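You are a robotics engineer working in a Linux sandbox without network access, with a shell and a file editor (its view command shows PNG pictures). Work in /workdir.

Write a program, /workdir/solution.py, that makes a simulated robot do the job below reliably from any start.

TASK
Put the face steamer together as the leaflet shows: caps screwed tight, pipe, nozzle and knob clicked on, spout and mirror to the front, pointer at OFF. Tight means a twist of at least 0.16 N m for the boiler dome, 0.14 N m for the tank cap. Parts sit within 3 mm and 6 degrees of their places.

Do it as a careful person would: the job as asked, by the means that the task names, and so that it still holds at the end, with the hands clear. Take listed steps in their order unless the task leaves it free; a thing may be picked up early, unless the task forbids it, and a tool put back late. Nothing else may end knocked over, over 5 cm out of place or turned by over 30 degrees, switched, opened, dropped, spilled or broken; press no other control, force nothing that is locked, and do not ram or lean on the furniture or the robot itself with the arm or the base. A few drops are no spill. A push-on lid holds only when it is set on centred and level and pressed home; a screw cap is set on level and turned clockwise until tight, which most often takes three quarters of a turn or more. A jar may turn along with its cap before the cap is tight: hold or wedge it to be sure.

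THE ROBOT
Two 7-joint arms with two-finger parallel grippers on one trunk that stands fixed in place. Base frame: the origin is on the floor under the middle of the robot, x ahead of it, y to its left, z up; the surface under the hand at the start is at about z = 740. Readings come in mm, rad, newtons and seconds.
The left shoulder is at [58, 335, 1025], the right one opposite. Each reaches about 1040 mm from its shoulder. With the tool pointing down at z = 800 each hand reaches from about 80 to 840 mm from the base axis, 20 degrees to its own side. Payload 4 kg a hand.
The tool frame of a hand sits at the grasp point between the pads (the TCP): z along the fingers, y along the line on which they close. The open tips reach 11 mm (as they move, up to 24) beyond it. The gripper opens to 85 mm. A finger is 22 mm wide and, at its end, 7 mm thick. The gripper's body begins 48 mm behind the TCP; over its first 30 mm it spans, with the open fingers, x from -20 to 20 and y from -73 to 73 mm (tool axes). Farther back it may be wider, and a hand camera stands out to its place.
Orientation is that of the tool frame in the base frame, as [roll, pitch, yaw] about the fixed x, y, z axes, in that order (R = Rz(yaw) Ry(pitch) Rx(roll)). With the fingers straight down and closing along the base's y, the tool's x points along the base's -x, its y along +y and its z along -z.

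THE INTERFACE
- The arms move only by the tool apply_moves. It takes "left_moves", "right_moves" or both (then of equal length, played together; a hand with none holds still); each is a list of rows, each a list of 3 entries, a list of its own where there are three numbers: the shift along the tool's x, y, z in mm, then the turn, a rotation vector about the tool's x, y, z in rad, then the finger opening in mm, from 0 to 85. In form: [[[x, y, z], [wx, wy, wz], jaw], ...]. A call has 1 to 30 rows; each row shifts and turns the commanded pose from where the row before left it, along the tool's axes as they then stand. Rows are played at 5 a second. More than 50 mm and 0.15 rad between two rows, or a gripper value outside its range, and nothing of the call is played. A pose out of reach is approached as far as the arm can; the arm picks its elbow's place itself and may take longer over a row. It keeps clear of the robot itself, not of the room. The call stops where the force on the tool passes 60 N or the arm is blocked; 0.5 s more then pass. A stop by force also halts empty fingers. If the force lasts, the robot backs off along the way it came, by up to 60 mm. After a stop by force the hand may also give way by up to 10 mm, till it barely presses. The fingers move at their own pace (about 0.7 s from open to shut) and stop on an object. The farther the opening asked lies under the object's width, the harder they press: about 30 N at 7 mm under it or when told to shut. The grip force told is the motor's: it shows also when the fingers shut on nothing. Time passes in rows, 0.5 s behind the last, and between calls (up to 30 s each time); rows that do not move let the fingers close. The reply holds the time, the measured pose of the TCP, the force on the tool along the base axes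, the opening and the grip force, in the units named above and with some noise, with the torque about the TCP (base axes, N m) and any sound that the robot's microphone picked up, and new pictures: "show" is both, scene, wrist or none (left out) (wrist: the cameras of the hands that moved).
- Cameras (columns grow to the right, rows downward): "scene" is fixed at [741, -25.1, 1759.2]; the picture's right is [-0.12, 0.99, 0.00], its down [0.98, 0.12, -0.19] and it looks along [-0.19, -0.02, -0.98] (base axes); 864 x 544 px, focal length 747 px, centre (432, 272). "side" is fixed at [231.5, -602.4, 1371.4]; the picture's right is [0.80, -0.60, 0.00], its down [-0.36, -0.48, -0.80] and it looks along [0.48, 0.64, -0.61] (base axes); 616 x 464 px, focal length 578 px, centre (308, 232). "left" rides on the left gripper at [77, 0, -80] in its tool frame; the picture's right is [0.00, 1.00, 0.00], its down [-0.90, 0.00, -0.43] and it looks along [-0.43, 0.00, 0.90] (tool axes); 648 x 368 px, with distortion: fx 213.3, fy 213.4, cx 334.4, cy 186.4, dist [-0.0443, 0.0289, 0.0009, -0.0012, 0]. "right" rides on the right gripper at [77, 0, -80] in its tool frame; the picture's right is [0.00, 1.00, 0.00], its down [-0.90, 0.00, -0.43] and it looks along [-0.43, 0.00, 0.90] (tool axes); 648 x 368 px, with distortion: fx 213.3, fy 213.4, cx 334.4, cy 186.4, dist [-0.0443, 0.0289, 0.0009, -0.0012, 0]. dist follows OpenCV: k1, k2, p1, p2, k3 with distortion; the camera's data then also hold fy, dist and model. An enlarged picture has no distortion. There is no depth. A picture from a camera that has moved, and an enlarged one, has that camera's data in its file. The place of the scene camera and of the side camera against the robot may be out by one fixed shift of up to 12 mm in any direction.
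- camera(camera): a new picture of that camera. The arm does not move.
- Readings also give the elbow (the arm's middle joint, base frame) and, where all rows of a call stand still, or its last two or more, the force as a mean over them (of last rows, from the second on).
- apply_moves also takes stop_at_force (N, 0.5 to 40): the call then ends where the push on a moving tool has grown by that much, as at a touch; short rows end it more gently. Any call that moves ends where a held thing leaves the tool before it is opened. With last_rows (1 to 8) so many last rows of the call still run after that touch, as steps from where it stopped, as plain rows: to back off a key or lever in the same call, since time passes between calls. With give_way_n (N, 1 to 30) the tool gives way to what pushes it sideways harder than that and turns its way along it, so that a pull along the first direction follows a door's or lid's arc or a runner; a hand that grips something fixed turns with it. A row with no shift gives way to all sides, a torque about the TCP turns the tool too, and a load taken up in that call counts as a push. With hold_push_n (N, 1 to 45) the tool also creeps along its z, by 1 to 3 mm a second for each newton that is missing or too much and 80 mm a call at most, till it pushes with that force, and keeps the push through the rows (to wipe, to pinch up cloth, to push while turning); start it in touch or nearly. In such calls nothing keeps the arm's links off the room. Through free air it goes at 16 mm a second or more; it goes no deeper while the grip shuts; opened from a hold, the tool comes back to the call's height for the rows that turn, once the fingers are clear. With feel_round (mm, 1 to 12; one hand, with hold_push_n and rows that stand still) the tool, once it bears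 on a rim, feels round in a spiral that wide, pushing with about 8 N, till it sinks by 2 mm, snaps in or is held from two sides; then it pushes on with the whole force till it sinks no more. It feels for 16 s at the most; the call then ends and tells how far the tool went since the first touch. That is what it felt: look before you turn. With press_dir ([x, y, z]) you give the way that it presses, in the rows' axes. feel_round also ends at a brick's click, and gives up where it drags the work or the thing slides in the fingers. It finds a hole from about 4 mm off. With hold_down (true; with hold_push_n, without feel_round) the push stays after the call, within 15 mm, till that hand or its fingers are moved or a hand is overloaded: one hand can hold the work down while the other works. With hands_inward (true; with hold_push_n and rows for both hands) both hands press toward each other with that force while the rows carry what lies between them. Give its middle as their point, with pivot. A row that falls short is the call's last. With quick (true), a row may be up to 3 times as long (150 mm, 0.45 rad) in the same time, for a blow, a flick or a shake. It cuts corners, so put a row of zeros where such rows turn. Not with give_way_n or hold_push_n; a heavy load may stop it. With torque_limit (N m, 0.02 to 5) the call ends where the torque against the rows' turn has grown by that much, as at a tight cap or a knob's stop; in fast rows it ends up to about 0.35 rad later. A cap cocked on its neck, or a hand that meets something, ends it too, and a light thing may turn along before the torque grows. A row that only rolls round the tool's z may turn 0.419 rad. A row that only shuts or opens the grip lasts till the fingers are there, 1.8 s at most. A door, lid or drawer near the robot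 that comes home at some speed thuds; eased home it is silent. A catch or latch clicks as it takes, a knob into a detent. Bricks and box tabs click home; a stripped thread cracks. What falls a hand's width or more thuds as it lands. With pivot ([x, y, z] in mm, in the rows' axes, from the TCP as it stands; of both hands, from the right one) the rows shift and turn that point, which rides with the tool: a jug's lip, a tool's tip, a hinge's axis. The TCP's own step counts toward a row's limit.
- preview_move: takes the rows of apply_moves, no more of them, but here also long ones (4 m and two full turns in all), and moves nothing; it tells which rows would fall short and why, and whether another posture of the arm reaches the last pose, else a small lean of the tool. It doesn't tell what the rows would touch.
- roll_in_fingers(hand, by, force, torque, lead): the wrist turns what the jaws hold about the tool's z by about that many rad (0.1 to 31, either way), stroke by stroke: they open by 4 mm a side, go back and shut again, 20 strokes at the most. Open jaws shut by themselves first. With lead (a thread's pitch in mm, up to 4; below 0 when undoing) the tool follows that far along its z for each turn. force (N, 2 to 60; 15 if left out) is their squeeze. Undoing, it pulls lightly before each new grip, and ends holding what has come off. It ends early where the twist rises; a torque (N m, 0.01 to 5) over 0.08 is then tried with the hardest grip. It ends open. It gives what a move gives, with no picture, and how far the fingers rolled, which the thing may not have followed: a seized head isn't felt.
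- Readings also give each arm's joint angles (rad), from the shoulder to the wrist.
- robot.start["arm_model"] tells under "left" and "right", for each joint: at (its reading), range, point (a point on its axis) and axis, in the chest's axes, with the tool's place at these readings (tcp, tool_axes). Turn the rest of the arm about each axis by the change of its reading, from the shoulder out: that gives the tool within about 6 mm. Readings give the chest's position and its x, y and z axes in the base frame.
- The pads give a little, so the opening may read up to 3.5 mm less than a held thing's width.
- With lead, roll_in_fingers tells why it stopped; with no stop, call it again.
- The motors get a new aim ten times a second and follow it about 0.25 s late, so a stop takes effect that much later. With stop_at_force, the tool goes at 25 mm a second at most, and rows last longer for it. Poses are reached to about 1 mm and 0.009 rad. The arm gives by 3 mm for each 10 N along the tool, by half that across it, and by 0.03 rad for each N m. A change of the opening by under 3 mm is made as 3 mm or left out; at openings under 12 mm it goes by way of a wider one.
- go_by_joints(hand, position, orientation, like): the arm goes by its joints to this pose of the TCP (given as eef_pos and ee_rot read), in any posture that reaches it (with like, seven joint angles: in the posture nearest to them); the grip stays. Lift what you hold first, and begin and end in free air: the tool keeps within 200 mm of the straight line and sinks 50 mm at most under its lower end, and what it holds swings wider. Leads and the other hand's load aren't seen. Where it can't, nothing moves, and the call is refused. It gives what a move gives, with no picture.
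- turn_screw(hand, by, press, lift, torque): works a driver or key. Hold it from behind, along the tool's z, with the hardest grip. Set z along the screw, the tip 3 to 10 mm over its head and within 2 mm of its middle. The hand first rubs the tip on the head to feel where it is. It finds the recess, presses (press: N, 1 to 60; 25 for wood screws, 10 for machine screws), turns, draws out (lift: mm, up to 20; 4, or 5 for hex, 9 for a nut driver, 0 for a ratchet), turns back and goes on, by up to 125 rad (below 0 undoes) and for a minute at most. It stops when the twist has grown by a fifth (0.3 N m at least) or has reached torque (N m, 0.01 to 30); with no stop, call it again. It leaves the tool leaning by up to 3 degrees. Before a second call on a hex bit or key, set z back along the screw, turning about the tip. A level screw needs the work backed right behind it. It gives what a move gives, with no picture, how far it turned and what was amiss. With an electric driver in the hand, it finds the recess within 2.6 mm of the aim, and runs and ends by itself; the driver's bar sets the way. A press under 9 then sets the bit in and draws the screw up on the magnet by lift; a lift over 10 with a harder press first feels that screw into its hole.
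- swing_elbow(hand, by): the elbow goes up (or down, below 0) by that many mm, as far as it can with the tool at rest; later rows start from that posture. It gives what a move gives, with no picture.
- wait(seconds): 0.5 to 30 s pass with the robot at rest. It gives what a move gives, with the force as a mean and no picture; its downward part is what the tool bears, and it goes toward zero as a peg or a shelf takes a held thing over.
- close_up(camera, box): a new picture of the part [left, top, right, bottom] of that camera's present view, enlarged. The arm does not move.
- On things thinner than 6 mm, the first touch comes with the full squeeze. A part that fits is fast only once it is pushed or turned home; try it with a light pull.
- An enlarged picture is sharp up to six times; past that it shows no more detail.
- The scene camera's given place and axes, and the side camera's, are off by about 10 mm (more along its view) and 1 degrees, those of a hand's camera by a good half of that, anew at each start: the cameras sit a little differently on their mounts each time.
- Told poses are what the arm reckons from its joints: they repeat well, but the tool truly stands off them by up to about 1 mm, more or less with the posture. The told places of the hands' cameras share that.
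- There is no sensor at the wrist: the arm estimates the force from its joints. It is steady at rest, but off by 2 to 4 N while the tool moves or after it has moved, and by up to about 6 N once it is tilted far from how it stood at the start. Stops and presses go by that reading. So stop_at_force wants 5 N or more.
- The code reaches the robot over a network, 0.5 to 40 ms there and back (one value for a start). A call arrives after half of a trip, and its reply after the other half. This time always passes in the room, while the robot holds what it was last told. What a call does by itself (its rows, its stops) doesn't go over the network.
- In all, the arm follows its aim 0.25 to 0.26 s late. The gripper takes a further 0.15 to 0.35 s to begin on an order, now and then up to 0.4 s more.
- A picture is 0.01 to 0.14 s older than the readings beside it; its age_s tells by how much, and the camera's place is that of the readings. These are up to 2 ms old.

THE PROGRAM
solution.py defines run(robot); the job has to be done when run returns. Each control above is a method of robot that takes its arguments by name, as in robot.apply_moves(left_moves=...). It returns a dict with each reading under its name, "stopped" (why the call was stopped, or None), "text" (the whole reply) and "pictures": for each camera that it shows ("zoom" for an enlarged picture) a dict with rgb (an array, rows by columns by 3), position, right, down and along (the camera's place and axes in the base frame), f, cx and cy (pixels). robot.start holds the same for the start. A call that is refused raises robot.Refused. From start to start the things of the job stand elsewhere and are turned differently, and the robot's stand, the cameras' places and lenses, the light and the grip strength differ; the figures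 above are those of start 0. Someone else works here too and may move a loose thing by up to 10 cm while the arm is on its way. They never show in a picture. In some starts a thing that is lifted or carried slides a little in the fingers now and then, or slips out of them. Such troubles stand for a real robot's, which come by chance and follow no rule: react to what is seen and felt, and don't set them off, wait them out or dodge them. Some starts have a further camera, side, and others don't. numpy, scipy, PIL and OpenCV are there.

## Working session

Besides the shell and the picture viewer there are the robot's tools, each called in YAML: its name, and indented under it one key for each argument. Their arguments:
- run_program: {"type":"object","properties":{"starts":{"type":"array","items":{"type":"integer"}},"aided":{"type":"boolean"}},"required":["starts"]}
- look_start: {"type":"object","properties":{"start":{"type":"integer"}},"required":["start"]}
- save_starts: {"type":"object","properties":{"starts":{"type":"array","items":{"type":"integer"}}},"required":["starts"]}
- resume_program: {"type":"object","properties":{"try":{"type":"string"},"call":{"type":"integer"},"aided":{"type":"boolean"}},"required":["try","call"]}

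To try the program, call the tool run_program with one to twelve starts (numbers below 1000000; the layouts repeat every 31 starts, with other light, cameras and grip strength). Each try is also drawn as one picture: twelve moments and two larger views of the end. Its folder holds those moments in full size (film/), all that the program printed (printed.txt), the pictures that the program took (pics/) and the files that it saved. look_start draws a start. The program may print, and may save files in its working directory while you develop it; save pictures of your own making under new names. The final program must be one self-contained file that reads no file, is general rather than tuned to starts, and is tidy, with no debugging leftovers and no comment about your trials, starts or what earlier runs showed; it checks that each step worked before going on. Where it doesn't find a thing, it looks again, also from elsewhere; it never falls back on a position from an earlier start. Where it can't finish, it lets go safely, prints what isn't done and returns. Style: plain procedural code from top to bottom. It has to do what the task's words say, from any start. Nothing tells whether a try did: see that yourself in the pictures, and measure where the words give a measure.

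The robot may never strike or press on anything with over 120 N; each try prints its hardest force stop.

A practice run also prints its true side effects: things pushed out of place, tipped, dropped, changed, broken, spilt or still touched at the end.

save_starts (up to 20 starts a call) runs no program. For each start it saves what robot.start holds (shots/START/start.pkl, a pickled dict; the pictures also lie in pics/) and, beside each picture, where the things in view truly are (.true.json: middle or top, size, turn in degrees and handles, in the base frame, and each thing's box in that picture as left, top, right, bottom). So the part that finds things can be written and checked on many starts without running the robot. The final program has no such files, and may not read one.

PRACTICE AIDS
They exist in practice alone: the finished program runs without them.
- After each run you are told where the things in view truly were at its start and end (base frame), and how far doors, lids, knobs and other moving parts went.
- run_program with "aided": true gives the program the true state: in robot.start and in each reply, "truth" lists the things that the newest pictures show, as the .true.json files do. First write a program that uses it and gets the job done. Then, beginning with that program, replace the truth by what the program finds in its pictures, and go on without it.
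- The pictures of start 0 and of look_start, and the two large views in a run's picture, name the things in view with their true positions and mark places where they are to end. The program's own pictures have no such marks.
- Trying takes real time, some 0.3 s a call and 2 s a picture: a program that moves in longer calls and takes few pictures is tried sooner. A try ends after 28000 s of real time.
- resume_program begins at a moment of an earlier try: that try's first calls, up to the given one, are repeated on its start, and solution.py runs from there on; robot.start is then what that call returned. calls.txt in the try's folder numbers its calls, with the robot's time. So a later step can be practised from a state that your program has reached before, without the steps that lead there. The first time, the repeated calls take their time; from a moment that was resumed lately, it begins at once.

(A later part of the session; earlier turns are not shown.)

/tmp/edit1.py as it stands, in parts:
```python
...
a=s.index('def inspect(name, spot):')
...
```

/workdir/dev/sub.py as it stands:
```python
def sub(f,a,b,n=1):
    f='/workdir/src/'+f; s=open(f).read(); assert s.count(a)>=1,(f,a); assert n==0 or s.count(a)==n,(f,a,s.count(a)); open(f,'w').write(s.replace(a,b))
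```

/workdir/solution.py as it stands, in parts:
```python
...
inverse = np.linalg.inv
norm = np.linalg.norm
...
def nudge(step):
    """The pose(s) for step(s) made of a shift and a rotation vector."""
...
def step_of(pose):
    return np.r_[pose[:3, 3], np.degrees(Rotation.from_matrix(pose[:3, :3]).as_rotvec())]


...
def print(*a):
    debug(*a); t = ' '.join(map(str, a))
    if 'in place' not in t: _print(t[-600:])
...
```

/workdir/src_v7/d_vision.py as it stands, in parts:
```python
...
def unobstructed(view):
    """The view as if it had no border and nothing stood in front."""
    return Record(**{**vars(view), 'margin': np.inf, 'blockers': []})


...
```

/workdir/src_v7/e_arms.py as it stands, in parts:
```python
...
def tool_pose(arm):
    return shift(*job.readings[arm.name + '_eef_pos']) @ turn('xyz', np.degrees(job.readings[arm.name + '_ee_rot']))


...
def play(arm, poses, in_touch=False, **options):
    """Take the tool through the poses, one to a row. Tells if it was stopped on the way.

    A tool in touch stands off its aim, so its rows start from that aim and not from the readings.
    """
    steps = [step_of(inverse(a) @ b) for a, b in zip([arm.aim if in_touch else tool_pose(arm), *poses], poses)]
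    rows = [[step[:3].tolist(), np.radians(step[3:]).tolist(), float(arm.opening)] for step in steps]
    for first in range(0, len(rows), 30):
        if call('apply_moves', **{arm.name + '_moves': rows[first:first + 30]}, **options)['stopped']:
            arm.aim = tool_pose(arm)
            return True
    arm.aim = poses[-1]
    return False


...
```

```bash
cd /workdir; dev/part.sh 030_start263 dome 70; cat src/f_looking.py
```

```text
[150 254] ===== dome real 468 cpu 28
[150 254] plan dome left cost 3.6 w 60.0 lean 15 tilt 0->0 tool -15/0->-15/0 wind 84->44 bend 35->61 
[154 262]   hover 0.52 [-0.27 -0.02  0.3   0.04  0.01 -0.  ] 
[157 268]   grip 59.50 37.20 [-0.38  0.22 -0.89 -0.13  0.05 -0.28]
[160 273]        chose 0.62 w 59.50 
[162 275]        chose 0.64 w 59.50 
[166 282]   down [0.27 0.06 4.98 0.12 0.19 0.13] [-0.5, 0.3, 5.4]
[167 284]   stroke (-28, 35) turned 28 off [-0.51 -0.16 -0.72] [0.28, 0.17, -0.18] [2.4, -2.2, 4.6] 59.50
[168 285]      twist -0.02 [0.16, 0.21, -0.16] [0.8, -0.2, 2.0] 
[169 288]      back [ 1.14 -0.12  0.18]
[171 293]   stroke (-28, 35) turned 91 off [-0.13 -0.32  0.08] [-0.14, -0.34, -0.21] [-1.8, 0.9, 1.1] 60.00
[172 294]      twist 0.04 [0.04, -0.02, -0.25] [-0.3, 0.3, 1.4] 
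[173 297]      back [ 1.11 -0.26  0.06]
[175 302]   stroke (-28, 35) turned 154 off [ 0.5  -0.33 -0.01] [-0.12, 0.13, -0.02] [1.3, 1.0, -0.4] 60.00
[176 303]      twist -0.02 [-0.15, 0.1, 0.0] [1.2, 0.9, -0.5] 
[177 305]      back [ 0.74  0.31 -0.29]
[179 309]    ! stopped in row 4 (left hand): the torque grew by the amount asked
[179 309]   stroke (-28, 35) turned 178 off [ 0.05 -0.12 -1.34] [-0.13, 0.14, 0.04] [1.9, 0.9, 4.0] 59.30
[180 310]      twist -0.01 [-0.12, 0.07, 0.05] [0.8, 0.5, 2.2] 
[181 311]      back [ 0.45  0.01 -0.1 ]
[183 314]   stroke (-28, 35) turned 186 off [ 0.33  0.07 -0.24] [0.03, 0.2, -0.11] [1.8, -0.3, 2.1] 59.30
[184 315]      twist -0.06 [0.05, 0.18, -0.05] [1.7, -0.1, 1.9] 
[185 316]      back [ 0.23  0.05 -0.22]
[187 320]   stroke (-28, 35) turned 194 off [ 0.05  0.12 -0.44] [-0.08, 0.1, -0.03] [1.2, 0.2, 1.4] 59.30
[188 321]      twist 0.04 [-0.08, 0.12, -0.07] [1.1, 0.5, 1.4] 
[189 322]      back [ 0.05  0.12 -0.44]
[191 325]   stroke (-28, 35) turned 202 off [ 0.06  0.2  -0.62] [0.18, 0.06, 0.05] [-0.1, -0.5, 2.6] 59.30
[192 326]      twist 0.20 [0.1, 0.06, -0.15] [0.0, 0.0, 1.3] 
[193 327]      back [-0.11  0.13 -0.06]
[195 330]   stroke (-28, 35) turned 210 off [ 0.05 -0.12 -0.37] [0.2, -0.01, -0.09] [-0.2, -1.3, 0.9] 59.30
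[196 332]      twist -0.04 [0.22, -0.05, -0.05] [-0.2, -1.2, 0.9] 
[197 334]      back [ 0.76 -0.25 -0.15]
[199 339]   stroke (-28, 35) turned 273 off [ 0.26  0.15 -0.35] [0.18, -0.24, 0.04] [0.3, -0.3, 0.4] 60.00
[200 340]      twist -0.05 [0.18, -0.23, 0.09] [0.2, -0.6, 0.3] 
[201 343]      back [ 0.7   0.1  -0.68]
[203 348]   stroke (-28, 35) turned 336 off [-0.05  0.11 -1.85] [0.25, -0.02, -0.1] [0.3, 0.7, 3.6] 60.00
[204 349]      twist -0.02 [0.15, 0.0, -0.08] [0.2, 0.0, 1.4] 
[205 352]      back [ 1.09 -0.14 -1.64]
[207 357]   stroke (-28, 35) turned 399 off [ 0.65 -0.   -1.55] [0.33, -0.16, -0.04] [0.8, 1.6, 1.0] 59.50
[208 358]      twist -0.01 [0.04, -0.12, -0.03] [0.6, -0.5, 1.3] 
[209 361]      back [ 1.17  0.21 -2.2 ]
[211 366]   stroke (-28, 35) turned 462 off [ 0.89  0.05 -2.36] [0.29, 0.11, -0.06] [1.2, 0.8, 1.5] 59.30
[212 367]      twist 0.20 [0.19, 0.03, -0.26] [1.3, -0.6, -0.1] 
[213 370]      back [ 1.21  0.28 -2.34]
[215 375]   stroke (-28, 35) turned 525 off [ 1.01  0.26 -3.04] [0.26, 0.15, -0.02] [1.4, 1.6, 1.3] 59.30
[216 376]      twist 0.12 [0.04, 0.13, -0.14] [1.1, 0.8, 2.2] 
[217 379]      back [ 1.61  0.54 -3.1 ]
[219 381]    ! stopped in row 2 (left hand): the torque grew by the amount asked
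[219 381]   stroke (-28, 35) turned 530 off [ 1.58  0.49 -3.55] [0.12, -0.04, -0.09] [-0.5, 0.3, 1.2] 60.00
[220 383]      twist -0.05 [0.07, 0.01, -0.04] [0.8, 0.8, 1.0] 
[221 384]      back [0.02 0.23 0.09]
[223 387]   stroke (-28, 35) turned 538 off [-0.04  0.35 -0.28] [0.02, 0.17, 0.03] [2.4, 3.1, 2.6] 60.00
[224 388]      twist 0.15 [0.17, 0.07, -0.12] [0.2, -1.0, 2.1] 
[225 389]      back [ 0.63 -0.2  -0.35]
[227 393]   stroke (-28, 35) turned 546 off [-0.45 -1.18 -0.19] [-0.01, 0.19, 0.6] [2.4, -1.4, 1.0] 60.00
[228 394]      twist 0.87 [-0.14, 0.13, -0.27] [0.4, 0.7, 1.9] 
[231 396]   check 0.44/0.44 [ 0.31  0.05  0.15  0.3  -0.01 -0.  ] [ 0.33  0.05  0.2   0.33 -0.04 -0.  ] 
[231 396] The dome is in place.


# ---------------------------------------------------------------------------------- looking

class Unfinished(Exception):
    """The job cannot be carried on."""


def around(pose, radius, height=0):
    """The corners of an upright box round a pose."""
    return pose[:3, 3] + np.array([(x, y, z) for x in (-radius, radius) for y in (-radius, radius) for z in (0, height)])


def round_part(name, pose, margin):
    """Points that take in a part and a margin round it."""
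    return place(pose, SHAPES[name]['points'][::5])[:, None] + around(np.eye(4), margin)


def upright(pose):
    return shift(*pose[:3, 3]) @ turn('z', yaw_of(pose))


def on_table(pose):
    return shift(z=TABLE - pose[2, 3]) @ upright(pose)


def nearest_arm(pose):
    return min(job.arms, key=lambda arm: gap(pose, shift(*arm.shoulder)))


def look(arm, points):
    """An enlarged picture from the hand's camera that takes in the points."""
    tool, lens = tool_pose(arm), arm.lens
    lens.pose = tool @ arm.eye @ arm.mount
    pixels = np.clip(project(lens, np.eye(4), points.reshape(-1, 3)), 0, lens.size)
    half = np.maximum(np.ptp(pixels, axis=0) / 2 + 6, 40)
    half = np.minimum(np.maximum(half, half[::-1] * [1, 0.55]), lens.size / 2)
    middle = np.clip((pixels.min(axis=0) + pixels.max(axis=0)) / 2, half, lens.size - half)
    box = np.r_[middle - half, middle + half].astype(int).tolist()
    picture = call('close_up', camera=arm.name, box=box)['pictures']['zoom']
    view = make_view(picture, arm.mount, arm.white)
    view.blockers = [(finger_shape(grip_width(arm)), tool)]
    debug_view(arm, view, picture)  #D
    return view


def look_at_scene(white=None):
    """A picture of the whole table, with the arms out of the way."""
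    for arm in job.arms:
        park(arm)
    return make_view(call('camera', camera='scene')['pictures']['scene'], white=white)


def aim_camera(arm, target, distance, swing, lean=0):
    """Aim the hand's camera down at the target from that distance, or from as near as the arm gets."""
    outward = unit(np.r_[target[:2, 3] - arm.shoulder[:2], 0])
    yaw = np.degrees(np.arctan2(outward[1], outward[0])) + arm.side * swing
    tool = turn('z', yaw) @ turn('y', -lean) @ DOWN
    tool = shift(*target[:3, 3] - place(tool @ arm.eye, np.array([[0, 0.12, 1]]) * distance)[0]) @ tool
    tool = over(tool, 85, TABLE + 170)
    while spare_reach(arm, tool) < 25 and gap(tool, shift(*arm.shoulder)) > 300:
        tool = shift(*-5 * outward) @ tool
    if not arm.held and arm.opening < 85:
        set_opening(arm, 85)
    travel(arm, shift(z=lift_needed(arm, tool)) @ tool)


# ------------------------------------------------------------------------ finding the housing

def find_housing_and_trays():
    """A first, rough idea of where they stand. Returns the housing's pose as the scene camera has it."""
    middle = np.array([600, 0])
    for _ in range(3):
        job.scene = look_at_scene()
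        score, housing = search(job.scene, HOUSING, turns(range(0, 360, 20)), middle, 500, table_top, (8, 0.8, 7), 6)[0]
        found = [housing]
        for tray_score, tray in search(job.scene, TRAY, turns(range(0, 180, 15)), middle, 600, table_top, (8, 0.8, 7), 8):
            if tray_score > 0.08 and all(gap(tray, other) > 200 for other in found):
                found.append(tray)
        debug('scene', score, len(found))  #D
        if score > 0.25 and len(found) >= 3:
            job.housing, *job.trays = [on_table(pose) for pose in found[:3]]
            return housing
        for arm in job.arms:
            move(arm, shift(-40, 40 * arm.side) @ tool_pose(arm))
    raise Unfinished('the housing and its two trays were not found')


def steamer_shape():
    """The housing together with the fitted parts that show well and sit exactly."""
    return joined(HOUSING, *[moved(SHAPES[name], seat) for name, seat in job.fitted.items()
                             if name not in ('ring', 'cucumber', 'mirror')])


def search_housing(view, slack, least):
    """The housing's pose if the view shows it with the least score near where it was seen last, else None."""
    for reach, yaws, enough in ((50, (-3, 3), 0.22), (150, range(-66, 67, 12), least)):
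        found = search(view, steamer_shape(), turns(yaw_of(job.housing) + np.array(yaws)), job.housing[:2, 3], reach,
                       table_top, (slack, slack / 10, 7), 3)
        debug('  search housing', reach, found[0][0] if found else None)  #D
        if found and found[0][0] > enough:
            return found[0][1]


def solve_mount(arm, views, housings):
    """Fit the camera's mount and the housing's pose to the sightings. Tells if they agree."""
    housing = housings[-1]
    seen = [inverse(view.pose) @ pose for view, pose in zip(views, housings)]

    def residuals(x):
        errors = [step_of(inverse(housing @ nudge(x[6:])) @ view.told @ nudge(x[:6]) @ pose)
                  for view, pose in zip(views, seen)]
        found = housing @ nudge(x[6:])
        return np.r_[(errors / np.array([0.5, 0.5, 0.5, 0.15, 0.15, 0.1])).ravel(),
                     x[:6] / [6, 6, 6, 0.7, 0.7, 0.7], (found[2, 3] - TABLE) / 0.7, found[:2, 2] / 0.001]

    for _ in range(2):
        x = least_squares(residuals, np.zeros(12), loss='soft_l1', f_scale=2).x
        arm.mount, job.housing = nudge(x[:6]), upright(housing @ nudge(x[6:]))
        for k, view in enumerate(views):
            view.pose = view.told @ arm.mount
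            seen[k] = inverse(view.pose) @ fit([view], HOUSING, job.housing, [1.5, 1.5, 1.5, 0.5, 0.5, 0.5])[0]
    debug('mount', step_of(arm.mount), 'housing', step_of(job.housing), 'residual', abs(residuals(x)).max())  #D
    return abs(residuals(x)).max() < 5


def calibrate(arm):
    """Work out how the camera really sits on the hand, and its colour cast, from four views of the housing."""
    stations = [(300, 15, 0), (240, 15, 20), (230, 95, 0), (230, 165, 0), (260, 60, 12), (260, 140, 0)]
    views, housings = [], []
    for distance, swing, lean in stations * 3:
        aim_camera(arm, job.housing @ shift(z=DECK), distance, swing, lean)
        for radius in (125, 260):
            view = look(arm, around(job.housing @ shift(z=DECK), radius, 40))
            housing = search_housing(view, 7, 0.22)
            if housing is not None:
                views.append(view)
                housings.append(housing)
                job.housing = on_table(housing)
                break
        if len(views) == 4:
            if solve_mount(arm, views, housings):
                arm.white = np.median([view.white / view.white[1] for view in views], axis=0)
                return
            views, housings, arm.mount, job.housing = [], [], np.eye(4), on_table(housing)
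    raise Unfinished(f'the {arm.name} camera does not find the housing')


def refit_housing(view, others):
    """Correct the housing's pose by a close view of it. Tells if it still stands there."""
    shape, deck = steamer_shape(), job.housing @ shift(z=DECK)
    pose, quality = fit([view], shape, job.housing, [0.8, 0.8, 0.5, 0.05, 0.05, 0.2], deck, others, tries=2)
    if quality < 0.4:
        pushed, pushed_quality = fit([view], shape, job.housing, [5, 5, 0.3, 0.05, 0.05, 2], deck, others, tries=8)
        debug('  housing pushed? %.2f %.2f' % (quality, pushed_quality), step_of(inverse(job.housing) @ pushed))  #D
        if pushed_quality > quality + 0.08:
            pose, quality = pushed, pushed_quality
    debug_fit(view, 'housing', shape, pose, others, quality)  #D
    debug('  housing %.2f' % quality, step_of(inverse(job.housing) @ pose))  #D
    if quality > 0.25:
        job.housing = upright(pose)
    return quality > 0.25


def find_housing(arm):
    """Look for the housing from higher up, when it is not where it stood."""
    for swing in (15, 80, 140):
        aim_camera(arm, job.housing @ shift(z=DECK), 380, swing)
        housing = search_housing(look(arm, around(job.housing, 230, 100)), 0.5, 0.07)
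        if housing is not None:
            before, job.housing = job.housing, upright(housing)
            if refit_housing(look(arm, around(job.housing, 110, 100)), ()):
                return True
            job.housing = before
    return False


# -------------------------------------------------------------------- finding standing parts

def share_in_sight(view, shape, pose, others):
    """How much of a thing's outline is neither hidden nor out of the picture."""
    whole = outline(unobstructed(view), shape, pose, most=300)
    return outline(view, shape, pose, others, 300).weights.sum() / max(whole.weights.sum(), 1)


def refit(view, name, pose, spread=(2, 2, 0.5, 0.1, 0.1, 4)):
    """Fit a resting part near a pose. Returns its pose and how well it looks like the part."""
    shape, others, fallen = SHAPES[name], things(name), tilt_of(pose) > 6
    spread = np.array(spread) * [1, 1, 1, 1, 1, PARTS[name].symmetry > 0 or fallen]
    if name == 'mirror' or fallen:
        spread[3:5] = np.maximum(spread[3:5], 1)
    pivot = middle_of(shape, pose) if fallen else pose[:3, 3]
    pose, quality = fit([view], shape, pose, spread, shift(*pivot), others, tries=3)
    if name == 'knob' and not fallen:
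        pose, quality = fit([view], shape, read_pointer(view, pose), spread / 2, others=others, tries=0)
    debug_fit(view, name, shape, pose, others, quality)  #D
    return pose, quality * colour_scores(view, shape, pose, pose, others) * (1.25 if fallen else 1)


def confirm(arm, view, name, pose):
    """Refit a part, in an enlarged picture if the view leaves a doubt."""
    found, score = refit(view, name, pose)
    if score < 1.2 * PARTS[name].likeness:
        debug('  doubt', name, score)  #D
        found, score = refit(look(arm, round_part(name, pose, 25)), name, pose)
    return found, score


def trace(name, pose):
    """Remember where a part has been, as a place to look for it."""
    spot = middle_of(SHAPES[name], pose)
    job.traces[name] = [spot] + [earlier for earlier in job.traces.get(name, []) if norm((earlier - spot)[:2]) > 15][:2]


def note(name, pose):
    job.loose[name] = pose
    trace(name, pose)


def check_parts(arm, view, middle, reach):
    """Correct the poses of the loose parts that should show in the view, and note those that are gone.

    A part that has been missed twice during one step is taken to be hard to see from here.
    """
    for name, pose in list(job.loose.items()):
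        if norm(pose[:2, 3] - middle) < reach and share_in_sight(view, SHAPES[name], pose, things(name)) > 0.7:
            pose, score = confirm(arm, view, name, pose)
            if score > PARTS[name].likeness:
                note(name, pose)
            elif job.alarms.count(name) < 2:
                debug('missing', name, score, truth_error(name, pose))  #D
                job.alarms.append(name)
                job.missing.append(name)
                del job.loose[name]


def has_room(name, pose):
    """Whether the part can be at pose beside the other parts."""
    def radius(name):
        return np.ptp(SHAPES[name]['points'], axis=0).min() / 2

    def apart(other, at):
        offset = middle_of(SHAPES[name], pose) - middle_of(SHAPES[other], at)
        return norm(offset[:2] if max(tilt_of(pose), tilt_of(at)) < 6 and other in job.loose else offset)

    return all(apart(other, at) > 0.8 * (radius(name) + radius(other))
               for other, at in {**job.loose, **fitted_poses()}.items() if other != name)


def spot_parts(arm, view, names, middle, reach):
    """Look for those of the parts that have not been seen yet, standing as they were laid out."""
    found = []
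    for name in names:
        if name not in job.traces:
            part, shape = PARTS[name], SHAPES[name]
            rests = shift(z=part.stands) @ turns([0] if part.round else range(0, part.symmetry, 20))
            for score, pose in search(view, shape, rests, middle, reach, ground, (0.5, 0.05, 0 if part.round else 7)):
                if score > 0.05 and name == 'knob':
                    pose, score = refit(view, name, pose)
                if score > 0.6 * part.likeness and share_in_sight(view, shape, pose, ()) > 0.5:
                    found.append((score, name, pose))
    for _, name, pose in sorted(found, key=lambda entry: -entry[0]):
        if name not in job.loose and has_room(name, pose):
            pose, score = confirm(arm, view, name, pose)
            debug('found' if score > PARTS[name].likeness else 'not', name, _, score, pose[:3, 3], yaw_of(pose), truth_error(name, pose))  #D
            if score > PARTS[name].likeness:
                note(name, pose)


def survey(number, swing=10, lean=3):
    """Look down on a tray and note where it and the parts round it stand."""
    tray = job.trays[number]
    arm, middle = nearest_arm(tray), tray[:2, 3]
    aim_camera(arm, tray, 370, swing, lean)
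    view = look(arm, around(tray, 185, 40))
    found = search(view, TRAY, turns(yaw_of(tray) + np.array([-3, 3])), middle, 110, table_top, (0.5, 0.05, 7), 2)
    if found and found[0][0] > 0.1:
        job.trays[number] = found[0][1]
    spot_parts(arm, view, PARTS, middle, 175)
    if 'mirror' not in job.traces:
        spot_parts(arm, look(arm, around(tray, 185, 160)), ['mirror'], middle, 175)


# ------------------------------------------------------------------------- finding lost parts

def attitudes(name, tilts, headings=18):
    """Poses in which the part, at these tilts, just touches level ground with its middle over the origin."""
    part, shape, rests = PARTS[name], SHAPES[name], []
    for tilt in tilts:
        count = max(1, round(headings * np.sin(np.radians(tilt))))
        rolls = [0] if part.round else range(0, part.symmetry, 20 if count == 1 else 45 if tilt < 50 else 90)
        for heading, roll in product(np.arange(count) * 360 / count, rolls):
            pose = turn('z', heading) @ turn('x', tilt) @ turn('z', roll) @ shift(*-middle_of(shape))
            rests.append(shift(z=-place(pose, shape['points'])[:, 2].min()) @ pose)
    return rests


def pin_down(views, name, middle, reach):
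    """The pose, in any attitude round middle, in which the part looks most like the views, and its score."""
    part, shape, others = PARTS[name], SHAPES[name], things(name)

    def settle(pose):
        for spread in ([2.5, 2.5, 4, 4, 4, 4], [1, 1, 1.5, 2, 2, 2]):
            if name == 'knob':
                pose = read_pointer(max(views, key=lambda view: (inverse(pose) @ view.pose)[2, 3]), pose)
            pose, _ = fit(views, shape, pose, spread, shift(*middle_of(shape, pose)), others, tries=3)
        if name == 'mirror':
            # Its round disc fits at any angle of the stem.
            pose, _ = fit(views, shape, pose, [0.5, 0.5, 0.5, 0.5, 0.5, 15], pose @ DISC, others, tries=3)
        scores, weights = [], []
        for view in views:
            near, quality = fit([view], shape, pose, [0.6] * 6, shift(*middle_of(shape, pose)), others, tries=0)
            scores.append(quality * colour_scores(view, shape, near, near, others))
            weights.append(outline(view, shape, near, others, 300).weights.sum() + 1)
        return np.average(scores, weights=weights) * has_room(name, pose) * (0.7 if tilt_of(pose) > 120 else 1), pose

    def flipped(pose, axis):
        return pose @ shift(*middle_of(shape)) @ turn(axis, 180) @ shift(*-middle_of(shape))

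    rests = attitudes(name, (0, 20, 40, 60, 75, 90, 110, 130, 155, 180))
    guesses = [entry for view in views for entry in search(view, shape, rests, middle, reach, ground, (4, 6, 6), 4)]
    found = [settle(pose) for score, pose in guesses if score > 0.03]
    if found:
        best = max(found, key=lambda entry: entry[0])[1]
        found += [settle(flipped(best, axis)) for axis in ('x' if part.round else 'xyz')]
    debug('  pin down', name, ' '.join('%.2f/%.0f' % (s, tilt_of(p)) for s, p in found))  #D
    score, pose = max(found, key=lambda entry: entry[0], default=(0, np.eye(4)))
    return flipped(pose, 'x') if part.reversible and tilt_of(pose) > 90 else pose, score


def inspect(name, spot, swings):
    """Look closely at a spot from three sides. Returns the part's likeliest pose there, and its score."""
    spot = shift(*spot[:2], ground(spot[None])[0])
    arm, length, views = nearest_arm(spot), length_of(SHAPES[name]), []
    reach = max(30, 0.45 * length)
    for swing in swings:
        aim_camera(arm, shift(z=20) @ spot, max(210, 2 * length), swing)
        views.append(look(arm, around(spot, reach + max(25, 0.4 * length), length)))
        views[-1].log['about'] = name, spot  #D
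    pose, score = pin_down(views, name, spot[:2, 3], reach)
    debug('inspect', name, spot[:3, 3], 'score', score, pose[:3, 3], truth_error(name, pose))  #D
    for view in views: debug_fit(view, name, SHAPES[name], pose, things(name), score)  #D
    return pose, score


def uncovered(poses, border):
    """A mask of the scene picture that is zero on and round the parts at these poses."""
    mask = np.ones(job.scene.size[::-1], np.float32)
    for name, pose in poses.items():
        hull = cv2.convexHull(np.round(project(job.scene, pose, SHAPES[name]['points'])).astype(np.int32))
        cv2.fillConvexPoly(mask, hull, 0)
        cv2.polylines(mask, [hull], True, 0, border)
    return mask


def paint_out_parts():
    """Turn the first scene picture into one of the bare table and trays."""
    bare, hues = uncovered(job.loose, 13), job.scene.hues
    filling = cv2.GaussianBlur(hues * bare[..., None], (0, 0), 12) / (cv2.GaussianBlur(bare, (0, 0), 12)[..., None] + 1e-9)
    job.scene.hues = np.where(bare[..., None], hues, filling)


def strange_spots(name, now):
    """Spots where a new scene picture shows something unaccounted for in the part's main colours, likeliest first."""
    def match(colour):
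        return np.exp(-0.5 * (((now.hues - COLOURS[colour][:3]) / COLOURS[colour][3:]) ** 2).sum(axis=-1))

    colours, counts = np.unique(SHAPES[name]['spot_colours'], return_counts=True)
    alike = np.max([match(colour) for colour in colours[(counts > 0.15 * counts.sum()) & (colours != 'shiny')]], axis=0)
    change = np.clip(norm((now.hues - job.scene.hues) * [1, 1, 0.5], axis=2) / 0.2 - 0.7, 0.05, 1)
    heat = change * (0.1 + alike / (alike + 2 * match('blue') + 0.1)) * uncovered({**job.loose, **fitted_poses()}, 5)
    spots = np.mgrid[200:960:4, -700:700:4].reshape(2, -1).T
    spots = np.c_[spots, ground(spots) + 20]
    pixels = project(job.scene, np.eye(4), spots).reshape(190, -1, 2)
    scores, found = sample(cv2.GaussianBlur(heat.astype(np.float32), (0, 0), 7), pixels).ravel(), []
    distance = np.min([norm((spots - spot)[:, :2], axis=1) for spot in job.traces.get(name, [job.housing[:3, 3]])], axis=0)
    scores = scores / (1 + (distance / 170) ** 2)
    while len(found) < 5:
        debug('  spot', spots[scores.argmax()], scores.max())  #D
        found.append(spots[scores.argmax()])
        scores[norm(spots - found[-1], axis=1) < 45] = -1
    debug_heat(name, heat)  #D
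    return found


def likely_spots(name, first, thorough):
    """Yield the spots at which to look for a part."""
    yield from first
    shape, now = SHAPES[name], look_at_scene(job.scene.white)
    now.pose = job.scene.pose
    if thorough:
        sightings = search(now, shape, attitudes(name, PARTS[name].lies, 24), job.housing[:2, 3], 480, ground, (4, 5, 6), 5)
        yield from (middle_of(shape, pose) for _, pose in sightings)
    traces, strange = job.traces.get(name, []), strange_spots(name, now)
    yield from strange[:2] + traces + strange[2:]
    if thorough and traces:
        yield from traces[0] + 58 * turns(range(0, 360, 60))[:, :3, 0]


def hunt(name, first=(), thorough=False):
    """Find a part that has been moved or has fallen, and note its pose. Tells if it was found."""
    likeness, visited, pose, score = PARTS[name].likeness, [], None, 0
    for spot in likely_spots(name, first, thorough):
        if all(norm((spot - earlier)[:2]) > 15 for earlier in visited):
            visited.append(spot)
            sighting = inspect(name, spot, (40, 130, 200) if thorough else (10, 90, 170))
            pose, score = max((pose, score), sighting, key=lambda entry: entry[1])
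        if score > (1.6 if len(visited) < 3 else 1.25) * likeness:
            break
    if score > (0.6 if thorough else 0.8) * likeness:
        note(name, pose)
    return name in job.loose


def find_parts(wanted):
    """Make sure of the wanted part's place, and look for any other that has gone from its own."""
    for (swing, lean), number in product(((70, 0), (30, 20)), range(len(job.trays))):
        if wanted not in job.traces:
            survey(number, swing, lean)
    while job.missing:
        hunt(job.missing.pop())
    if not (wanted in job.loose or hunt(wanted) or hunt(wanted, thorough=True)):
        raise Unfinished(f'the {wanted} was not found')
```

```bash
cd /workdir; cp -r src src_v8; python3 dev/build.py final; python3 -m pyflakes solution.py 2>&1 | head; awk 'length>125{print FILENAME": "FNR": "length}' solution.py; grep -n -i "debug\|DBG\|#D\|trial\|start [0-9]\|open(\|pickle" solution.py; grep -n "#" solution.py | grep -v "^[0-9]*:# ---"; cat src/b_shapes.py src/d_vision.py
```

```text
1691 lines
python3.13: No module named pyflakes
457:    whole, trials = unobstructed(view), []
467:            trials += [(scores[k], spots[likely[k]], poses[likely[k]]) for k in np.argsort(-scores)[:20]]
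469:    while trials and len(found) < count:
470:        _, spot, pose = max(trials, key=lambda trial: trial[0])
471:        trials = [trial for trial in trials
472:                  if norm(trial[1] - spot) > size / 2 or (trial[2] * pose)[:3, :3].sum() < 2.5]
78:# Log red / green, log blue / green and log brightness against the picture, then their spreads.
249:# In the order of the leaflet. The housing's front is its -y side, and OFF lies along its x.
1021:            # Its round disc fits at any angle of the stem.
1166:        # A soft ring is taken by a stretch of its wall.
1264:        # In a tight corner the fingers may brush what stands next to the part.
1464:        # Two short steps down take up the play in the joints before the part touches.
1519:        # A stopped hand backs off and takes the cap along, so the last bit is done in short strokes.
1548:    # Fingers that straddle a neck may have pinched it, so they ease off and open before they rise.

# ----------------------------------------------------------------------------------- shapes

# Log red / green, log blue / green and log brightness against the picture, then their spreads.
COLOURS = dict(
    teal=(-1.25, -0.05, 0, 0.3, 0.18, 3), orange=(1.12, -0.85, -0.8, 0.33, 0.42, 3),
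    yellow=(0.32, -1.9, 0, 0.25, 0.6, 3), white=(0, 0, 0.7, 0.17, 0.15, 1),
    pale=(-0.04, -0.4, 0.9, 0.2, 0.25, 0.9), black=(-0.08, 0.15, -1.55, 0.25, 0.2, 0.95),
    brown=(0.78, -0.24, -1.55, 0.37, 0.3, 0.9), green=(-0.65, -0.72, -1.85, 0.37, 0.48, 1.1),
    copper=(0.48, -0.26, -0.5, 0.5, 0.33, 1.6), steel=(-0.03, 0.08, 0, 0.25, 0.2, 3),
    glass=(-0.65, 0.47, -0.1, 0.2, 0.16, 0.8), blue=(-0.48, 0.4, -0.5, 0.22, 0.2, 2),
    shiny=(0, 0, 0, 0.8, 0.9, 3), lettering=(0, 0, 1.1, 0.25, 0.2, 0.65))


def solid(colour, profile, core=(0, 0), sides=48, pose=np.eye(4), spacing=2.0):
    """Sweep a profile of (radius, height) points round a rectangular core.

    The result holds the faces, coloured spots on them, and samples of every edge with the
    normals on its two sides.
    """
    angle = (np.arange(sides) + 0.5) * 2 * np.pi / sides
    around = np.c_[np.cos(angle), np.sin(angle)] / np.cos(np.pi / sides)
    rings = np.array([np.c_[(around * r + np.sign(around) * core) * (r > 0), np.full(sides, z)]
                      for r, z in profile])
    rings = place(pose, rings)
    after = np.roll(rings, -1, axis=1)
    faces = np.stack([rings[:-1], after[:-1], after[1:], rings[1:]], axis=2)
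    normals = unit(np.cross(faces[:, :, 2] - faces[:, :, 0], faces[:, :, 3] - faces[:, :, 1]))
    padded = np.concatenate([0 * normals[:1], normals, 0 * normals[:1]])
    start, end, one, other = (np.concatenate(pair).reshape(-1, 3) for pair in (
        (rings, rings[:-1]), (after, rings[1:]),
        (padded[:-1], normals), (padded[1:], np.roll(normals, 1, axis=1))))
    length = norm(end - start, axis=1)
    count = np.ceil(length / spacing - 0.05).astype(int)
    edge = np.repeat(np.arange(len(count)), count)
    along = np.concatenate([(np.arange(n) + 0.5) / n for n in count if n])
    area = norm(np.cross(faces[:, :, 2] - faces[:, :, 0], faces[:, :, 3] - faces[:, :, 1]), axis=2)
    faces, normals, random = faces.reshape(-1, 4, 3), normals.reshape(-1, 3), np.random.default_rng(0)
    face = random.choice(area.size, int(area.sum() / 6 / spacing ** 2) + 1, p=area.ravel() / area.sum())
    return dict(faces=faces, normals=normals,
                spots=np.einsum('ij,ijk->ik', random.dirichlet(np.ones(4) / 2, len(face)), faces[face]),
                spot_normals=normals[face], spot_colours=np.full(len(face), colour),
                points=start[edge] + along[:, None] * (end - start)[edge],
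                tangents=unit(end - start)[edge], one=one[edge], other=other[edge],
                lengths=(length / np.maximum(count, 1))[edge])


def block(colour, size, pose=np.eye(4), spacing=2.0):
    x, y, z = size
    return solid(colour, [(0, 0), (0.5, 0), (0.5, z), (0, z)], (x / 2 - 0.5, y / 2 - 0.5), 4, pose, spacing)


def patch(colour, size, pose):
    """A flat rectangle, or a disc if one length is given."""
    if len(size) == 1:
        return solid(colour, [(size[0] / 2, 0), (0, 0)], pose=pose)
    return solid(colour, [(0.5, 0), (0, 0)], (size[0] / 2 - 0.5, size[1] / 2 - 0.5), 4, pose)


def joined(*solids):
    return {key: np.concatenate([s[key] for s in solids]) for key in solids[0]}


def edgeless(shape):
    """The shape as a mere area of colour."""
    return {**shape, **{key: shape[key][:0] for key in ('points', 'tangents', 'one', 'other', 'lengths')}}


def moved(shape, pose):
    places = {key: place(pose, shape[key]) for key in ('faces', 'spots', 'points')}
    directions = {key: shape[key] @ pose[:3, :3].T for key in ('normals', 'spot_normals', 'tangents', 'one', 'other')}
    return {**shape, **places, **directions}


def length_of(shape):
    return shape['points'][:, 2].max()


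def middle_of(shape, pose=np.eye(4)):
    """The point halfway up the thing's axis."""
    return pose[:3, 3] + pose[:3, 2] * length_of(shape) / 2


def hidden(points, eye, shape):
    """Which points the shape hides from the eye; all are given in the shape's frame."""
    corners = shape['faces'] - eye
    facing = np.einsum('ij,ij->i', shape['normals'], corners[:, 0])
    front = facing < 0
    corners, rays = corners[front], points - eye
    sides = np.cross(corners, np.roll(corners, -1, axis=1))
    inside = np.ones((len(points), len(corners)), bool)
    for k in range(4):
        inside &= rays @ sides[:, k].T <= 1e-6
    hit = facing[front] / np.minimum(rays @ shape['normals'][front].T, -1e-9)
    return (inside & (hit < 1 - 0.8 / norm(rays, axis=1)[:, None])).any(axis=1)


# --------------------------------------------------------------------------------- pictures

def make_view(picture, mount=np.eye(4), white=None):
    """Prepare a picture for fitting.

    mount corrects the camera's told pose and white its colour cast; if that is not known yet,
    the brightest things in the picture are taken to be white.
    """
    u, _, vt = np.linalg.svd(np.c_[picture['right'], picture['down'], picture['along']])
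    told = shift(*picture['position'])
    told[:3, :3] = u @ vt
    light = cv2.GaussianBlur((picture['rgb'].astype(np.float32) / 255) ** 2.2, (0, 0), 0.9)
    level = (cv2.GaussianBlur(light.mean(axis=2), (0, 0), 5)[..., None] + 0.004) ** 0.7
    gx, gy = (cv2.Sobel(light, -1, dx, 1 - dx, scale=0.125) / level for dx in (1, 0))
    tensor = np.dstack([(gx * gx).sum(2), (gx * gy).sum(2), (gy * gy).sum(2)])
    energy = tensor[..., 0] + tensor[..., 2]
    floor = max(0.018 ** 2, 6 * np.median(energy))
    lines = np.dstack([tensor[..., 0] - tensor[..., 2], 2 * tensor[..., 1]]) / (energy + floor)[..., None]
    if white is None:
        white = np.median(light[light[..., 1] >= np.percentile(light[..., 1], 93)], axis=0)
    red, green, blue = np.log(light * (white[1] / white) + 0.01).transpose(2, 0, 1)
    brightness = (red + green + blue) / 3
    hues = np.dstack([red - green, blue - green, brightness - np.median(brightness)])
    return Record(told=told, pose=told @ mount, f=picture['f'], hues=hues, white=white, tensor=tensor, floor=floor,
                  centre=np.array([picture['cx'], picture['cy']]) - 0.5, lines=lines.astype(np.float32),
                  size=np.array(light.shape[1::-1]), margin=-4, blurred={}, blockers=[])


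def project(view, pose, points):
    """Pixels of points given in the frame(s) pose."""
    seen = place(inverse(view.pose) @ pose, points)
    return seen[..., :2] / np.maximum(seen[..., 2:], 1) * view.f + view.centre


def sample(image, pixels):
    flat = pixels.reshape(-1, pixels.shape[-2], 2).astype(np.float32)
    values = cv2.remap(image, flat, None, cv2.INTER_LINEAR, borderMode=cv2.BORDER_CONSTANT)
    return values.reshape(pixels.shape[:-1] + (-1,))


def in_sight(view, shape, pose, points, others):
    """Which of a thing's points lie in the picture and are not hidden."""
    seen = (abs(project(view, pose, points) - view.size / 2) < view.size / 2 + view.margin).all(axis=1)
    for blocker, frame in [(shape, pose)] + view.blockers + list(others):
        back = inverse(frame)
        seen[seen] = ~hidden(place(back @ pose, points[seen]), (back @ view.pose)[:3, 3], blocker)
    return seen


def unobstructed(view):
    """The view as if it had no border and nothing stood in front."""
    return Record(**{**vars(view), 'margin': np.inf, 'blockers': []})


def thinned(indices, most):
    return indices if len(indices) <= most else np.random.default_rng(0).choice(indices, most, replace=False)


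def outline(view, shape, pose, others=(), most=900):
    """Samples of the creases and contours of a thing that the view shows."""
    to_eye = (inverse(pose) @ view.pose)[:3, 3] - shape['points']
    one, other = (np.einsum('ij,ij->i', shape[side], to_eye) for side in ('one', 'other'))
    crease = 1 - np.einsum('ij,ij->i', shape['one'], shape['other'])
    contour = one * other <= 0
    chosen = thinned(np.flatnonzero((contour | (crease > 0.2)) & ((one > 0) | (other > 0))), most)
    chosen = chosen[in_sight(view, shape, pose, shape['points'][chosen], others)]
    points = shape['points'][chosen]
    run = project(view, pose, points + 0.1 * shape['tangents'][chosen]) - project(view, pose, points)
    weights = norm(run, axis=1) * 10 * shape['lengths'][chosen] * np.where(contour, 1, 0.6 * crease)[chosen]
    return Record(points=points, normals=unit(run[:, ::-1] * [1, -1]), weights=weights)


def edge_scores(view, edges, poses, blur):
    """For each pose, the share of the outline that lies on picture edges of its direction."""
    if len(edges.points) < 5:
        return np.zeros(poses.shape[:-2])
    if blur not in view.blurred:
        view.blurred[blur] = cv2.GaussianBlur(view.lines, (0, 0), blur) * max(1, blur / 2)
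    nx, ny = edges.normals.T
    seen = sample(view.blurred[blur], project(view, poses, edges.points))
    match = np.clip(seen[..., 0] * (nx * nx - ny * ny) + seen[..., 1] * 2 * nx * ny, -0.3, 1)
    return match @ edges.weights / edges.weights.sum()


def colour_scores(view, shape, pose, poses, others=(), most=400):
    """For each of the poses near pose, the share of the surface that has its colour."""
    facing = np.einsum('ij,ij->i', shape['spot_normals'], unit((inverse(pose) @ view.pose)[:3, 3] - shape['spots']))
    chosen = thinned(np.flatnonzero(facing > 0.15), most)
    chosen = chosen[in_sight(view, shape, pose, shape['spots'][chosen], others)]
    if len(chosen) < 5:
        return np.zeros(poses.shape[:-2])
    hues, scores = sample(view.hues, project(view, poses, shape['spots'][chosen])), 1
    for colour in np.unique(shape['spot_colours'][chosen]):
        weights = facing[chosen] * (shape['spot_colours'][chosen] == colour) / facing[chosen].sum()
        match = np.exp(-0.5 * (((hues - COLOURS[colour][:3]) / COLOURS[colour][3:]) ** 2).sum(axis=-1))
        scores = scores * (match @ weights / weights.sum() + 0.01) ** weights.sum()
    return scores


def match_edges(view, edges, pose, reach):
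    """The picture edge next to each outline sample, within reach pixels, and its strength."""
    pixels = project(view, pose, edges.points)
    offsets = np.arange(-reach - 1, reach + 1.01, 0.5)
    tensor = sample(view.tensor, pixels[:, None] + offsets[:, None] * edges.normals[:, None])
    nx, ny = edges.normals.T[..., None]
    across = tensor[..., 0] * nx * nx + 2 * tensor[..., 1] * nx * ny + tensor[..., 2] * ny * ny
    power = np.maximum(across - 3 * (tensor[..., 0] + tensor[..., 2] - across), 0)
    before, here, after = np.sqrt(across[:, :-4]), np.sqrt(across[:, 2:-2]), np.sqrt(across[:, 4:])
    peak = (across[:, 2:-2] >= across[:, 1:-3]) & (across[:, 2:-2] >= across[:, 3:-1])
    strength = peak * power[:, 2:-2] / (power[:, 2:-2] + view.floor)
    pick = np.arange(len(pixels)), (strength * np.exp(-(offsets[2:-2] / reach) ** 2)).argmax(axis=1)
    bend = np.minimum(before[pick] - 2 * here[pick] + after[pick], -1e-9)
    offset = offsets[2:-2][pick[1]] + np.clip(0.5 * (before[pick] - after[pick]) / bend, -0.7, 0.7)
    return pixels + offset[:, None] * edges.normals, strength[pick]


def refine(views, shape, pose_of, step, spread, others):
    """Move a thing by Gauss-Newton steps until its outline lies on the pictures' edges."""
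    probes = np.vstack([np.zeros(6), 0.01 * np.eye(6)])
    for reach in (6, 4, 3, 2, 2, 2):
        if reach in (6, 3):
            outlines = [outline(view, shape, pose_of(step), others) for view in views]
        poses = pose_of(step + probes)
        hessian, gradient, matched, total = np.diag(spread ** -2.0), -step / spread ** 2, 0, 0
        for view, edges in zip(views, outlines):
            if len(edges.points) < 5:
                continue
            found, strength = match_edges(view, edges, poses[0], reach)
            errors = ((found - project(view, poses, edges.points)) * edges.normals).sum(axis=2)
            slopes = (errors[0] - errors[1:]) / 0.01
            weights = edges.weights * strength / (1 + (errors[0] / (0.35 * reach)) ** 2)
            hessian = hessian + slopes * weights @ slopes.T / 15
            gradient = gradient + slopes * weights @ errors[0] / 15
            matched, total = matched + weights.sum(), total + edges.weights.sum()
        step = step + np.linalg.solve(hessian, gradient)
    return step, matched / max(total, 200)


def fit(views, shape, pose, spread, frame=None, others=(), tries=5):
    """The pose that best explains the views, and the share of the outline it explains.

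    spread tells how far the thing may be off pose, as a step in the axes of frame.
    """
    frame = pose if frame is None else frame
    spread, rest = np.maximum(spread, 1e-3), inverse(frame) @ pose

    def pose_of(step):
        return frame @ nudge(step) @ rest

    starts = [np.zeros(6)]
    if tries:
        steps = np.random.default_rng(0).uniform(-2.2, 2.2, (3000, 6)) * spread
        poses, marks = pose_of(steps), shape['points'][thinned(np.arange(len(shape['points'])), 12)]
        scores = sum(edge_scores(view, outline(view, shape, pose, others, 220 // len(views)), poses, 3) for view in views)
        pixels = np.hstack([project(view, poses, marks) for view in views])
        for _ in range(tries):
            best = scores.argmax()
            starts.append(steps[best])
            scores[np.abs(pixels - pixels[best]).max(axis=(1, 2)) < 7] = -np.inf
    results = [refine(views, shape, pose_of, step, spread, others) for step in starts]
    step, quality = max(results, key=lambda r: r[1] - 0.004 * ((r[0] / spread) ** 2).sum())
    return pose_of(step), quality


def read_pointer(view, pose):
    """The teal knob turned about its axis to where the view shows its white pointer."""
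    poses, stripe = pose @ turns(range(0, 360, 2)), np.array([*product(range(3, 13), (-1, 0, 1), [17.85])])
    return poses[sample(view.hues, project(view, poses, stripe))[..., 0].mean(axis=1).argmax()]


def search(view, shape, rests, middle, reach, ground, slack, count=4):
    """Look for a thing that rests in one of the given attitudes on the ground around middle.

    slack tells by how much its height, tilt and yaw may differ from those of the attitudes.
    Returns (score, pose) of the best few fits, best first.
    """
    size = np.ptp(shape['points'], axis=0)[:2].max()
    distance = norm(view.pose[:3, 3] - [*middle, TABLE])
    pitch = max(size / 12, 3)
    cells = int(0.2 * distance / pitch)
    tiles = int(np.ceil(reach / pitch / (2 * cells + 1) - 0.5))
    blur = int(np.clip(0.6 * pitch * view.f / distance, 2, 12))
    offsets = np.mgrid[-cells:cells + 1, -cells:cells + 1].reshape(2, -1).T * pitch
    whole, trials = unobstructed(view), []
    for corner in np.mgrid[-tiles:tiles + 1, -tiles:tiles + 1].reshape(2, -1).T * (2 * cells + 1) * pitch:
        spots = middle + (corner + offsets)[norm(corner + offsets, axis=1) <= reach]
        spots = np.c_[spots, ground(spots)]
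        spots = spots[(abs(project(view, np.eye(4), spots) - view.size / 2) < view.size / 2 + 20).all(axis=1)]
        for rest in rests if len(spots) else ():
            pose, poses = shift(*spots.mean(axis=0)) @ rest, nudge(np.c_[spots, 0 * spots]) @ rest
            colours = colour_scores(whole, shape, pose, poses, most=60)
            likely = np.argsort(-colours)[:400]
            scores = colours[likely] * edge_scores(view, outline(whole, shape, pose, most=110), poses[likely], blur)
            trials += [(scores[k], spots[likely[k]], poses[likely[k]]) for k in np.argsort(-scores)[:20]]
    found = []
    while trials and len(found) < count:
        _, spot, pose = max(trials, key=lambda trial: trial[0])
        trials = [trial for trial in trials
                  if norm(trial[1] - spot) > size / 2 or (trial[2] * pose)[:3, :3].sum() < 2.5]
        spread = [0.7 * pitch, 0.7 * pitch, slack[0], slack[1], slack[1], slack[2]]
        pose, quality = fit([view], shape, pose, spread, shift(*middle_of(shape, pose)), tries=2)
        found.append((quality * colour_scores(view, shape, pose, pose), pose))
    return sorted(found, key=lambda entry: -entry[0])
```

```bash
cd /workdir; head -c 600 runs/030_start252/calls.txt; echo; grep -l -i "refused\|Traceback" runs/*/printed.txt | head; python3 - <<'EOF'
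import ast,collections
src=open('solution.py').read(); t=ast.parse(src)
names=collections.Counter(n.id for n in ast.walk(t) if isinstance(n,ast.Name) and isinstance(n.ctx,ast.Load))
for n in t.body:
    if isinstance(n,(ast.FunctionDef,ast.ClassDef)) and not names[n.name]: print('unused',n.name)
    if isinstance(n,ast.Assign):
        for x in ast.walk(n.targets[0]):
            if isinstance(x,ast.Name) and not names[x.id]: print('unused',x.id)
for f in ast.walk(t):
    if isinstance(f,ast.FunctionDef):
        st={n.id for n in ast.walk(f) if isinstance(n,ast.Name) and isinstance(n.ctx,ast.Store)}|{a.arg for a in f.args.args}
        ld={n.id for n in ast.walk(f) if isinstance(n,ast.Name) and isinstance(n.ctx,ast.Load)}
        if st-ld-{'_'}: print(f.name,st-ld)
EOF
```

```text
1 2.4 s go_by_joints
2 3.1 s apply_moves
3 6.7 s go_by_joints
4 7.5 s apply_moves
5 7.5 s camera
6 14.2 s apply_moves
7 14.3 s close_up
8 16.8 s apply_moves
9 16.9 s close_up
10 21.6 s apply_moves
11 21.6 s close_up
12 25.6 s apply_moves
13 25.6 s close_up
14 32.0 s apply_moves
15 32.1 s close_up
16 38.2 s close_up
17 42.8 s apply_moves
18 47.6 s apply_moves
19 47.6 s close_up
20 50.2 s apply_moves
21 50.2 s close_up
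22 55.0 s apply_moves
23 55.0 s close_up
24 59.0 s apply_moves
25 59.0 s close_up
26 65.5 s apply_moves
27 65.5 s close_up
28 69.4 s close_up
29 69.5 s close_up
30 70.9 s close_up
runs/003_start0/printed.txt
runs/015_start34/printed.txt
runs/021_start124/printed.txt
```

```bash
cd /workdir; for f in runs/003_start0 runs/015_start34 runs/021_start124; do tail -4 $f/printed.txt | cut -c1-250; echo; done
```

```text
           ~~~~~~~~~~~~^^
Refused: 637 is not a number from 0 to 616

<run_path>.Unfinished: the right camera does not find the housing

[71 150] end real 265 cpu 45
                                                                                                                                                                                                                                                          

  File "solution.py", line 1785, in assemble
    raise RuntimeError('done')
RuntimeError: done
```

```bash
cd /workdir; cat > /tmp/ed.py <<'EOF'
exec(open('dev/sub.py').read())
sub('e_arms.py', '''    """Take the tool through the poses, one to a row. Tells if it was stopped on the way.
''', '''    """Take the tool through the poses, one to a row where that is allowed. Tells if it was stopped on the way.
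''')
sub('e_arms.py', '''    steps = [step_of(inverse(a) @ b) for a, b in zip([arm.aim if in_touch else tool_pose(arm), *poses], poses)]
''', '''    steps = []
    for start, end in zip([arm.aim if in_touch else tool_pose(arm), *poses], poses):
        whole = step_of(inverse(start) @ end)
        stages = nudge(np.linspace(0 * whole, whole, int(max(norm(whole[:3]) / 49, norm(whole[3:]) / 8.5)) + 2))
        steps += [step_of(step) for step in inverse(stages[:-1]) @ stages[1:]]
''')
sub('d_vision.py', "whole, trials = unobstructed(view), []", "whole, guesses = unobstructed(view), []")
sub('d_vision.py', "            trials += [", "            guesses += [")
sub('d_vision.py', '''    while trials and len(found) < count:
        _, spot, pose = max(trials, key=lambda trial: trial[0])
        trials = [trial for trial in trials
                  if norm(trial[1] - spot) > size / 2 or (trial[2] * pose)[:3, :3].sum() < 2.5]
''', '''    while guesses and len(found) < count:
        _, spot, pose = max(guesses, key=lambda guess: guess[0])
        guesses = [guess for guess in guesses
                   if norm(guess[1] - spot) > size / 2 or (guess[2] * pose)[:3, :3].sum() < 2.5]
''')
EOF
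python3 /tmp/ed.py && python3 dev/build.py final && OMP_NUM_THREADS=1 python3 - <<'EOF'
import runpy, numpy as np
S=runpy.run_path('solution.py'); G=S['play'].__globals__
rows=[]
def call(control, **a): rows.extend(a['left_moves']); return {'stopped':None}
G['call']=call
arm=G['Record'](name='left',opening=40,aim=G['shift'](1,2,3)@G['turn']('x',170))
poses=[arm.aim@G['nudge']([3,2,1,1,2,3]), arm.aim@G['nudge']([90,2,1,10,12,3]), arm.aim@G['nudge']([90,2,1,10,12,3])]
p=arm.aim.copy(); G['play'](arm,poses,in_touch=True)
for r in rows: print(np.round(r[0],2),np.round(r[1],3)); p=p@G['nudge'](np.r_[r[0],np.degrees(r[1])])
print(abs(p-poses[-1]).max())
EOF
awk 'length>125' solution.py
```

```text
1695 lines
[3. 2. 1.] [0.017 0.035 0.052]
[43.41 -2.26  1.54] [0.081 0.085 0.001]
[43.12 -2.02  5.4 ] [0.081 0.085 0.001]
[ 0. -0.  0.] [ 0.  0. -0.]
1.4210854715202004e-14
```

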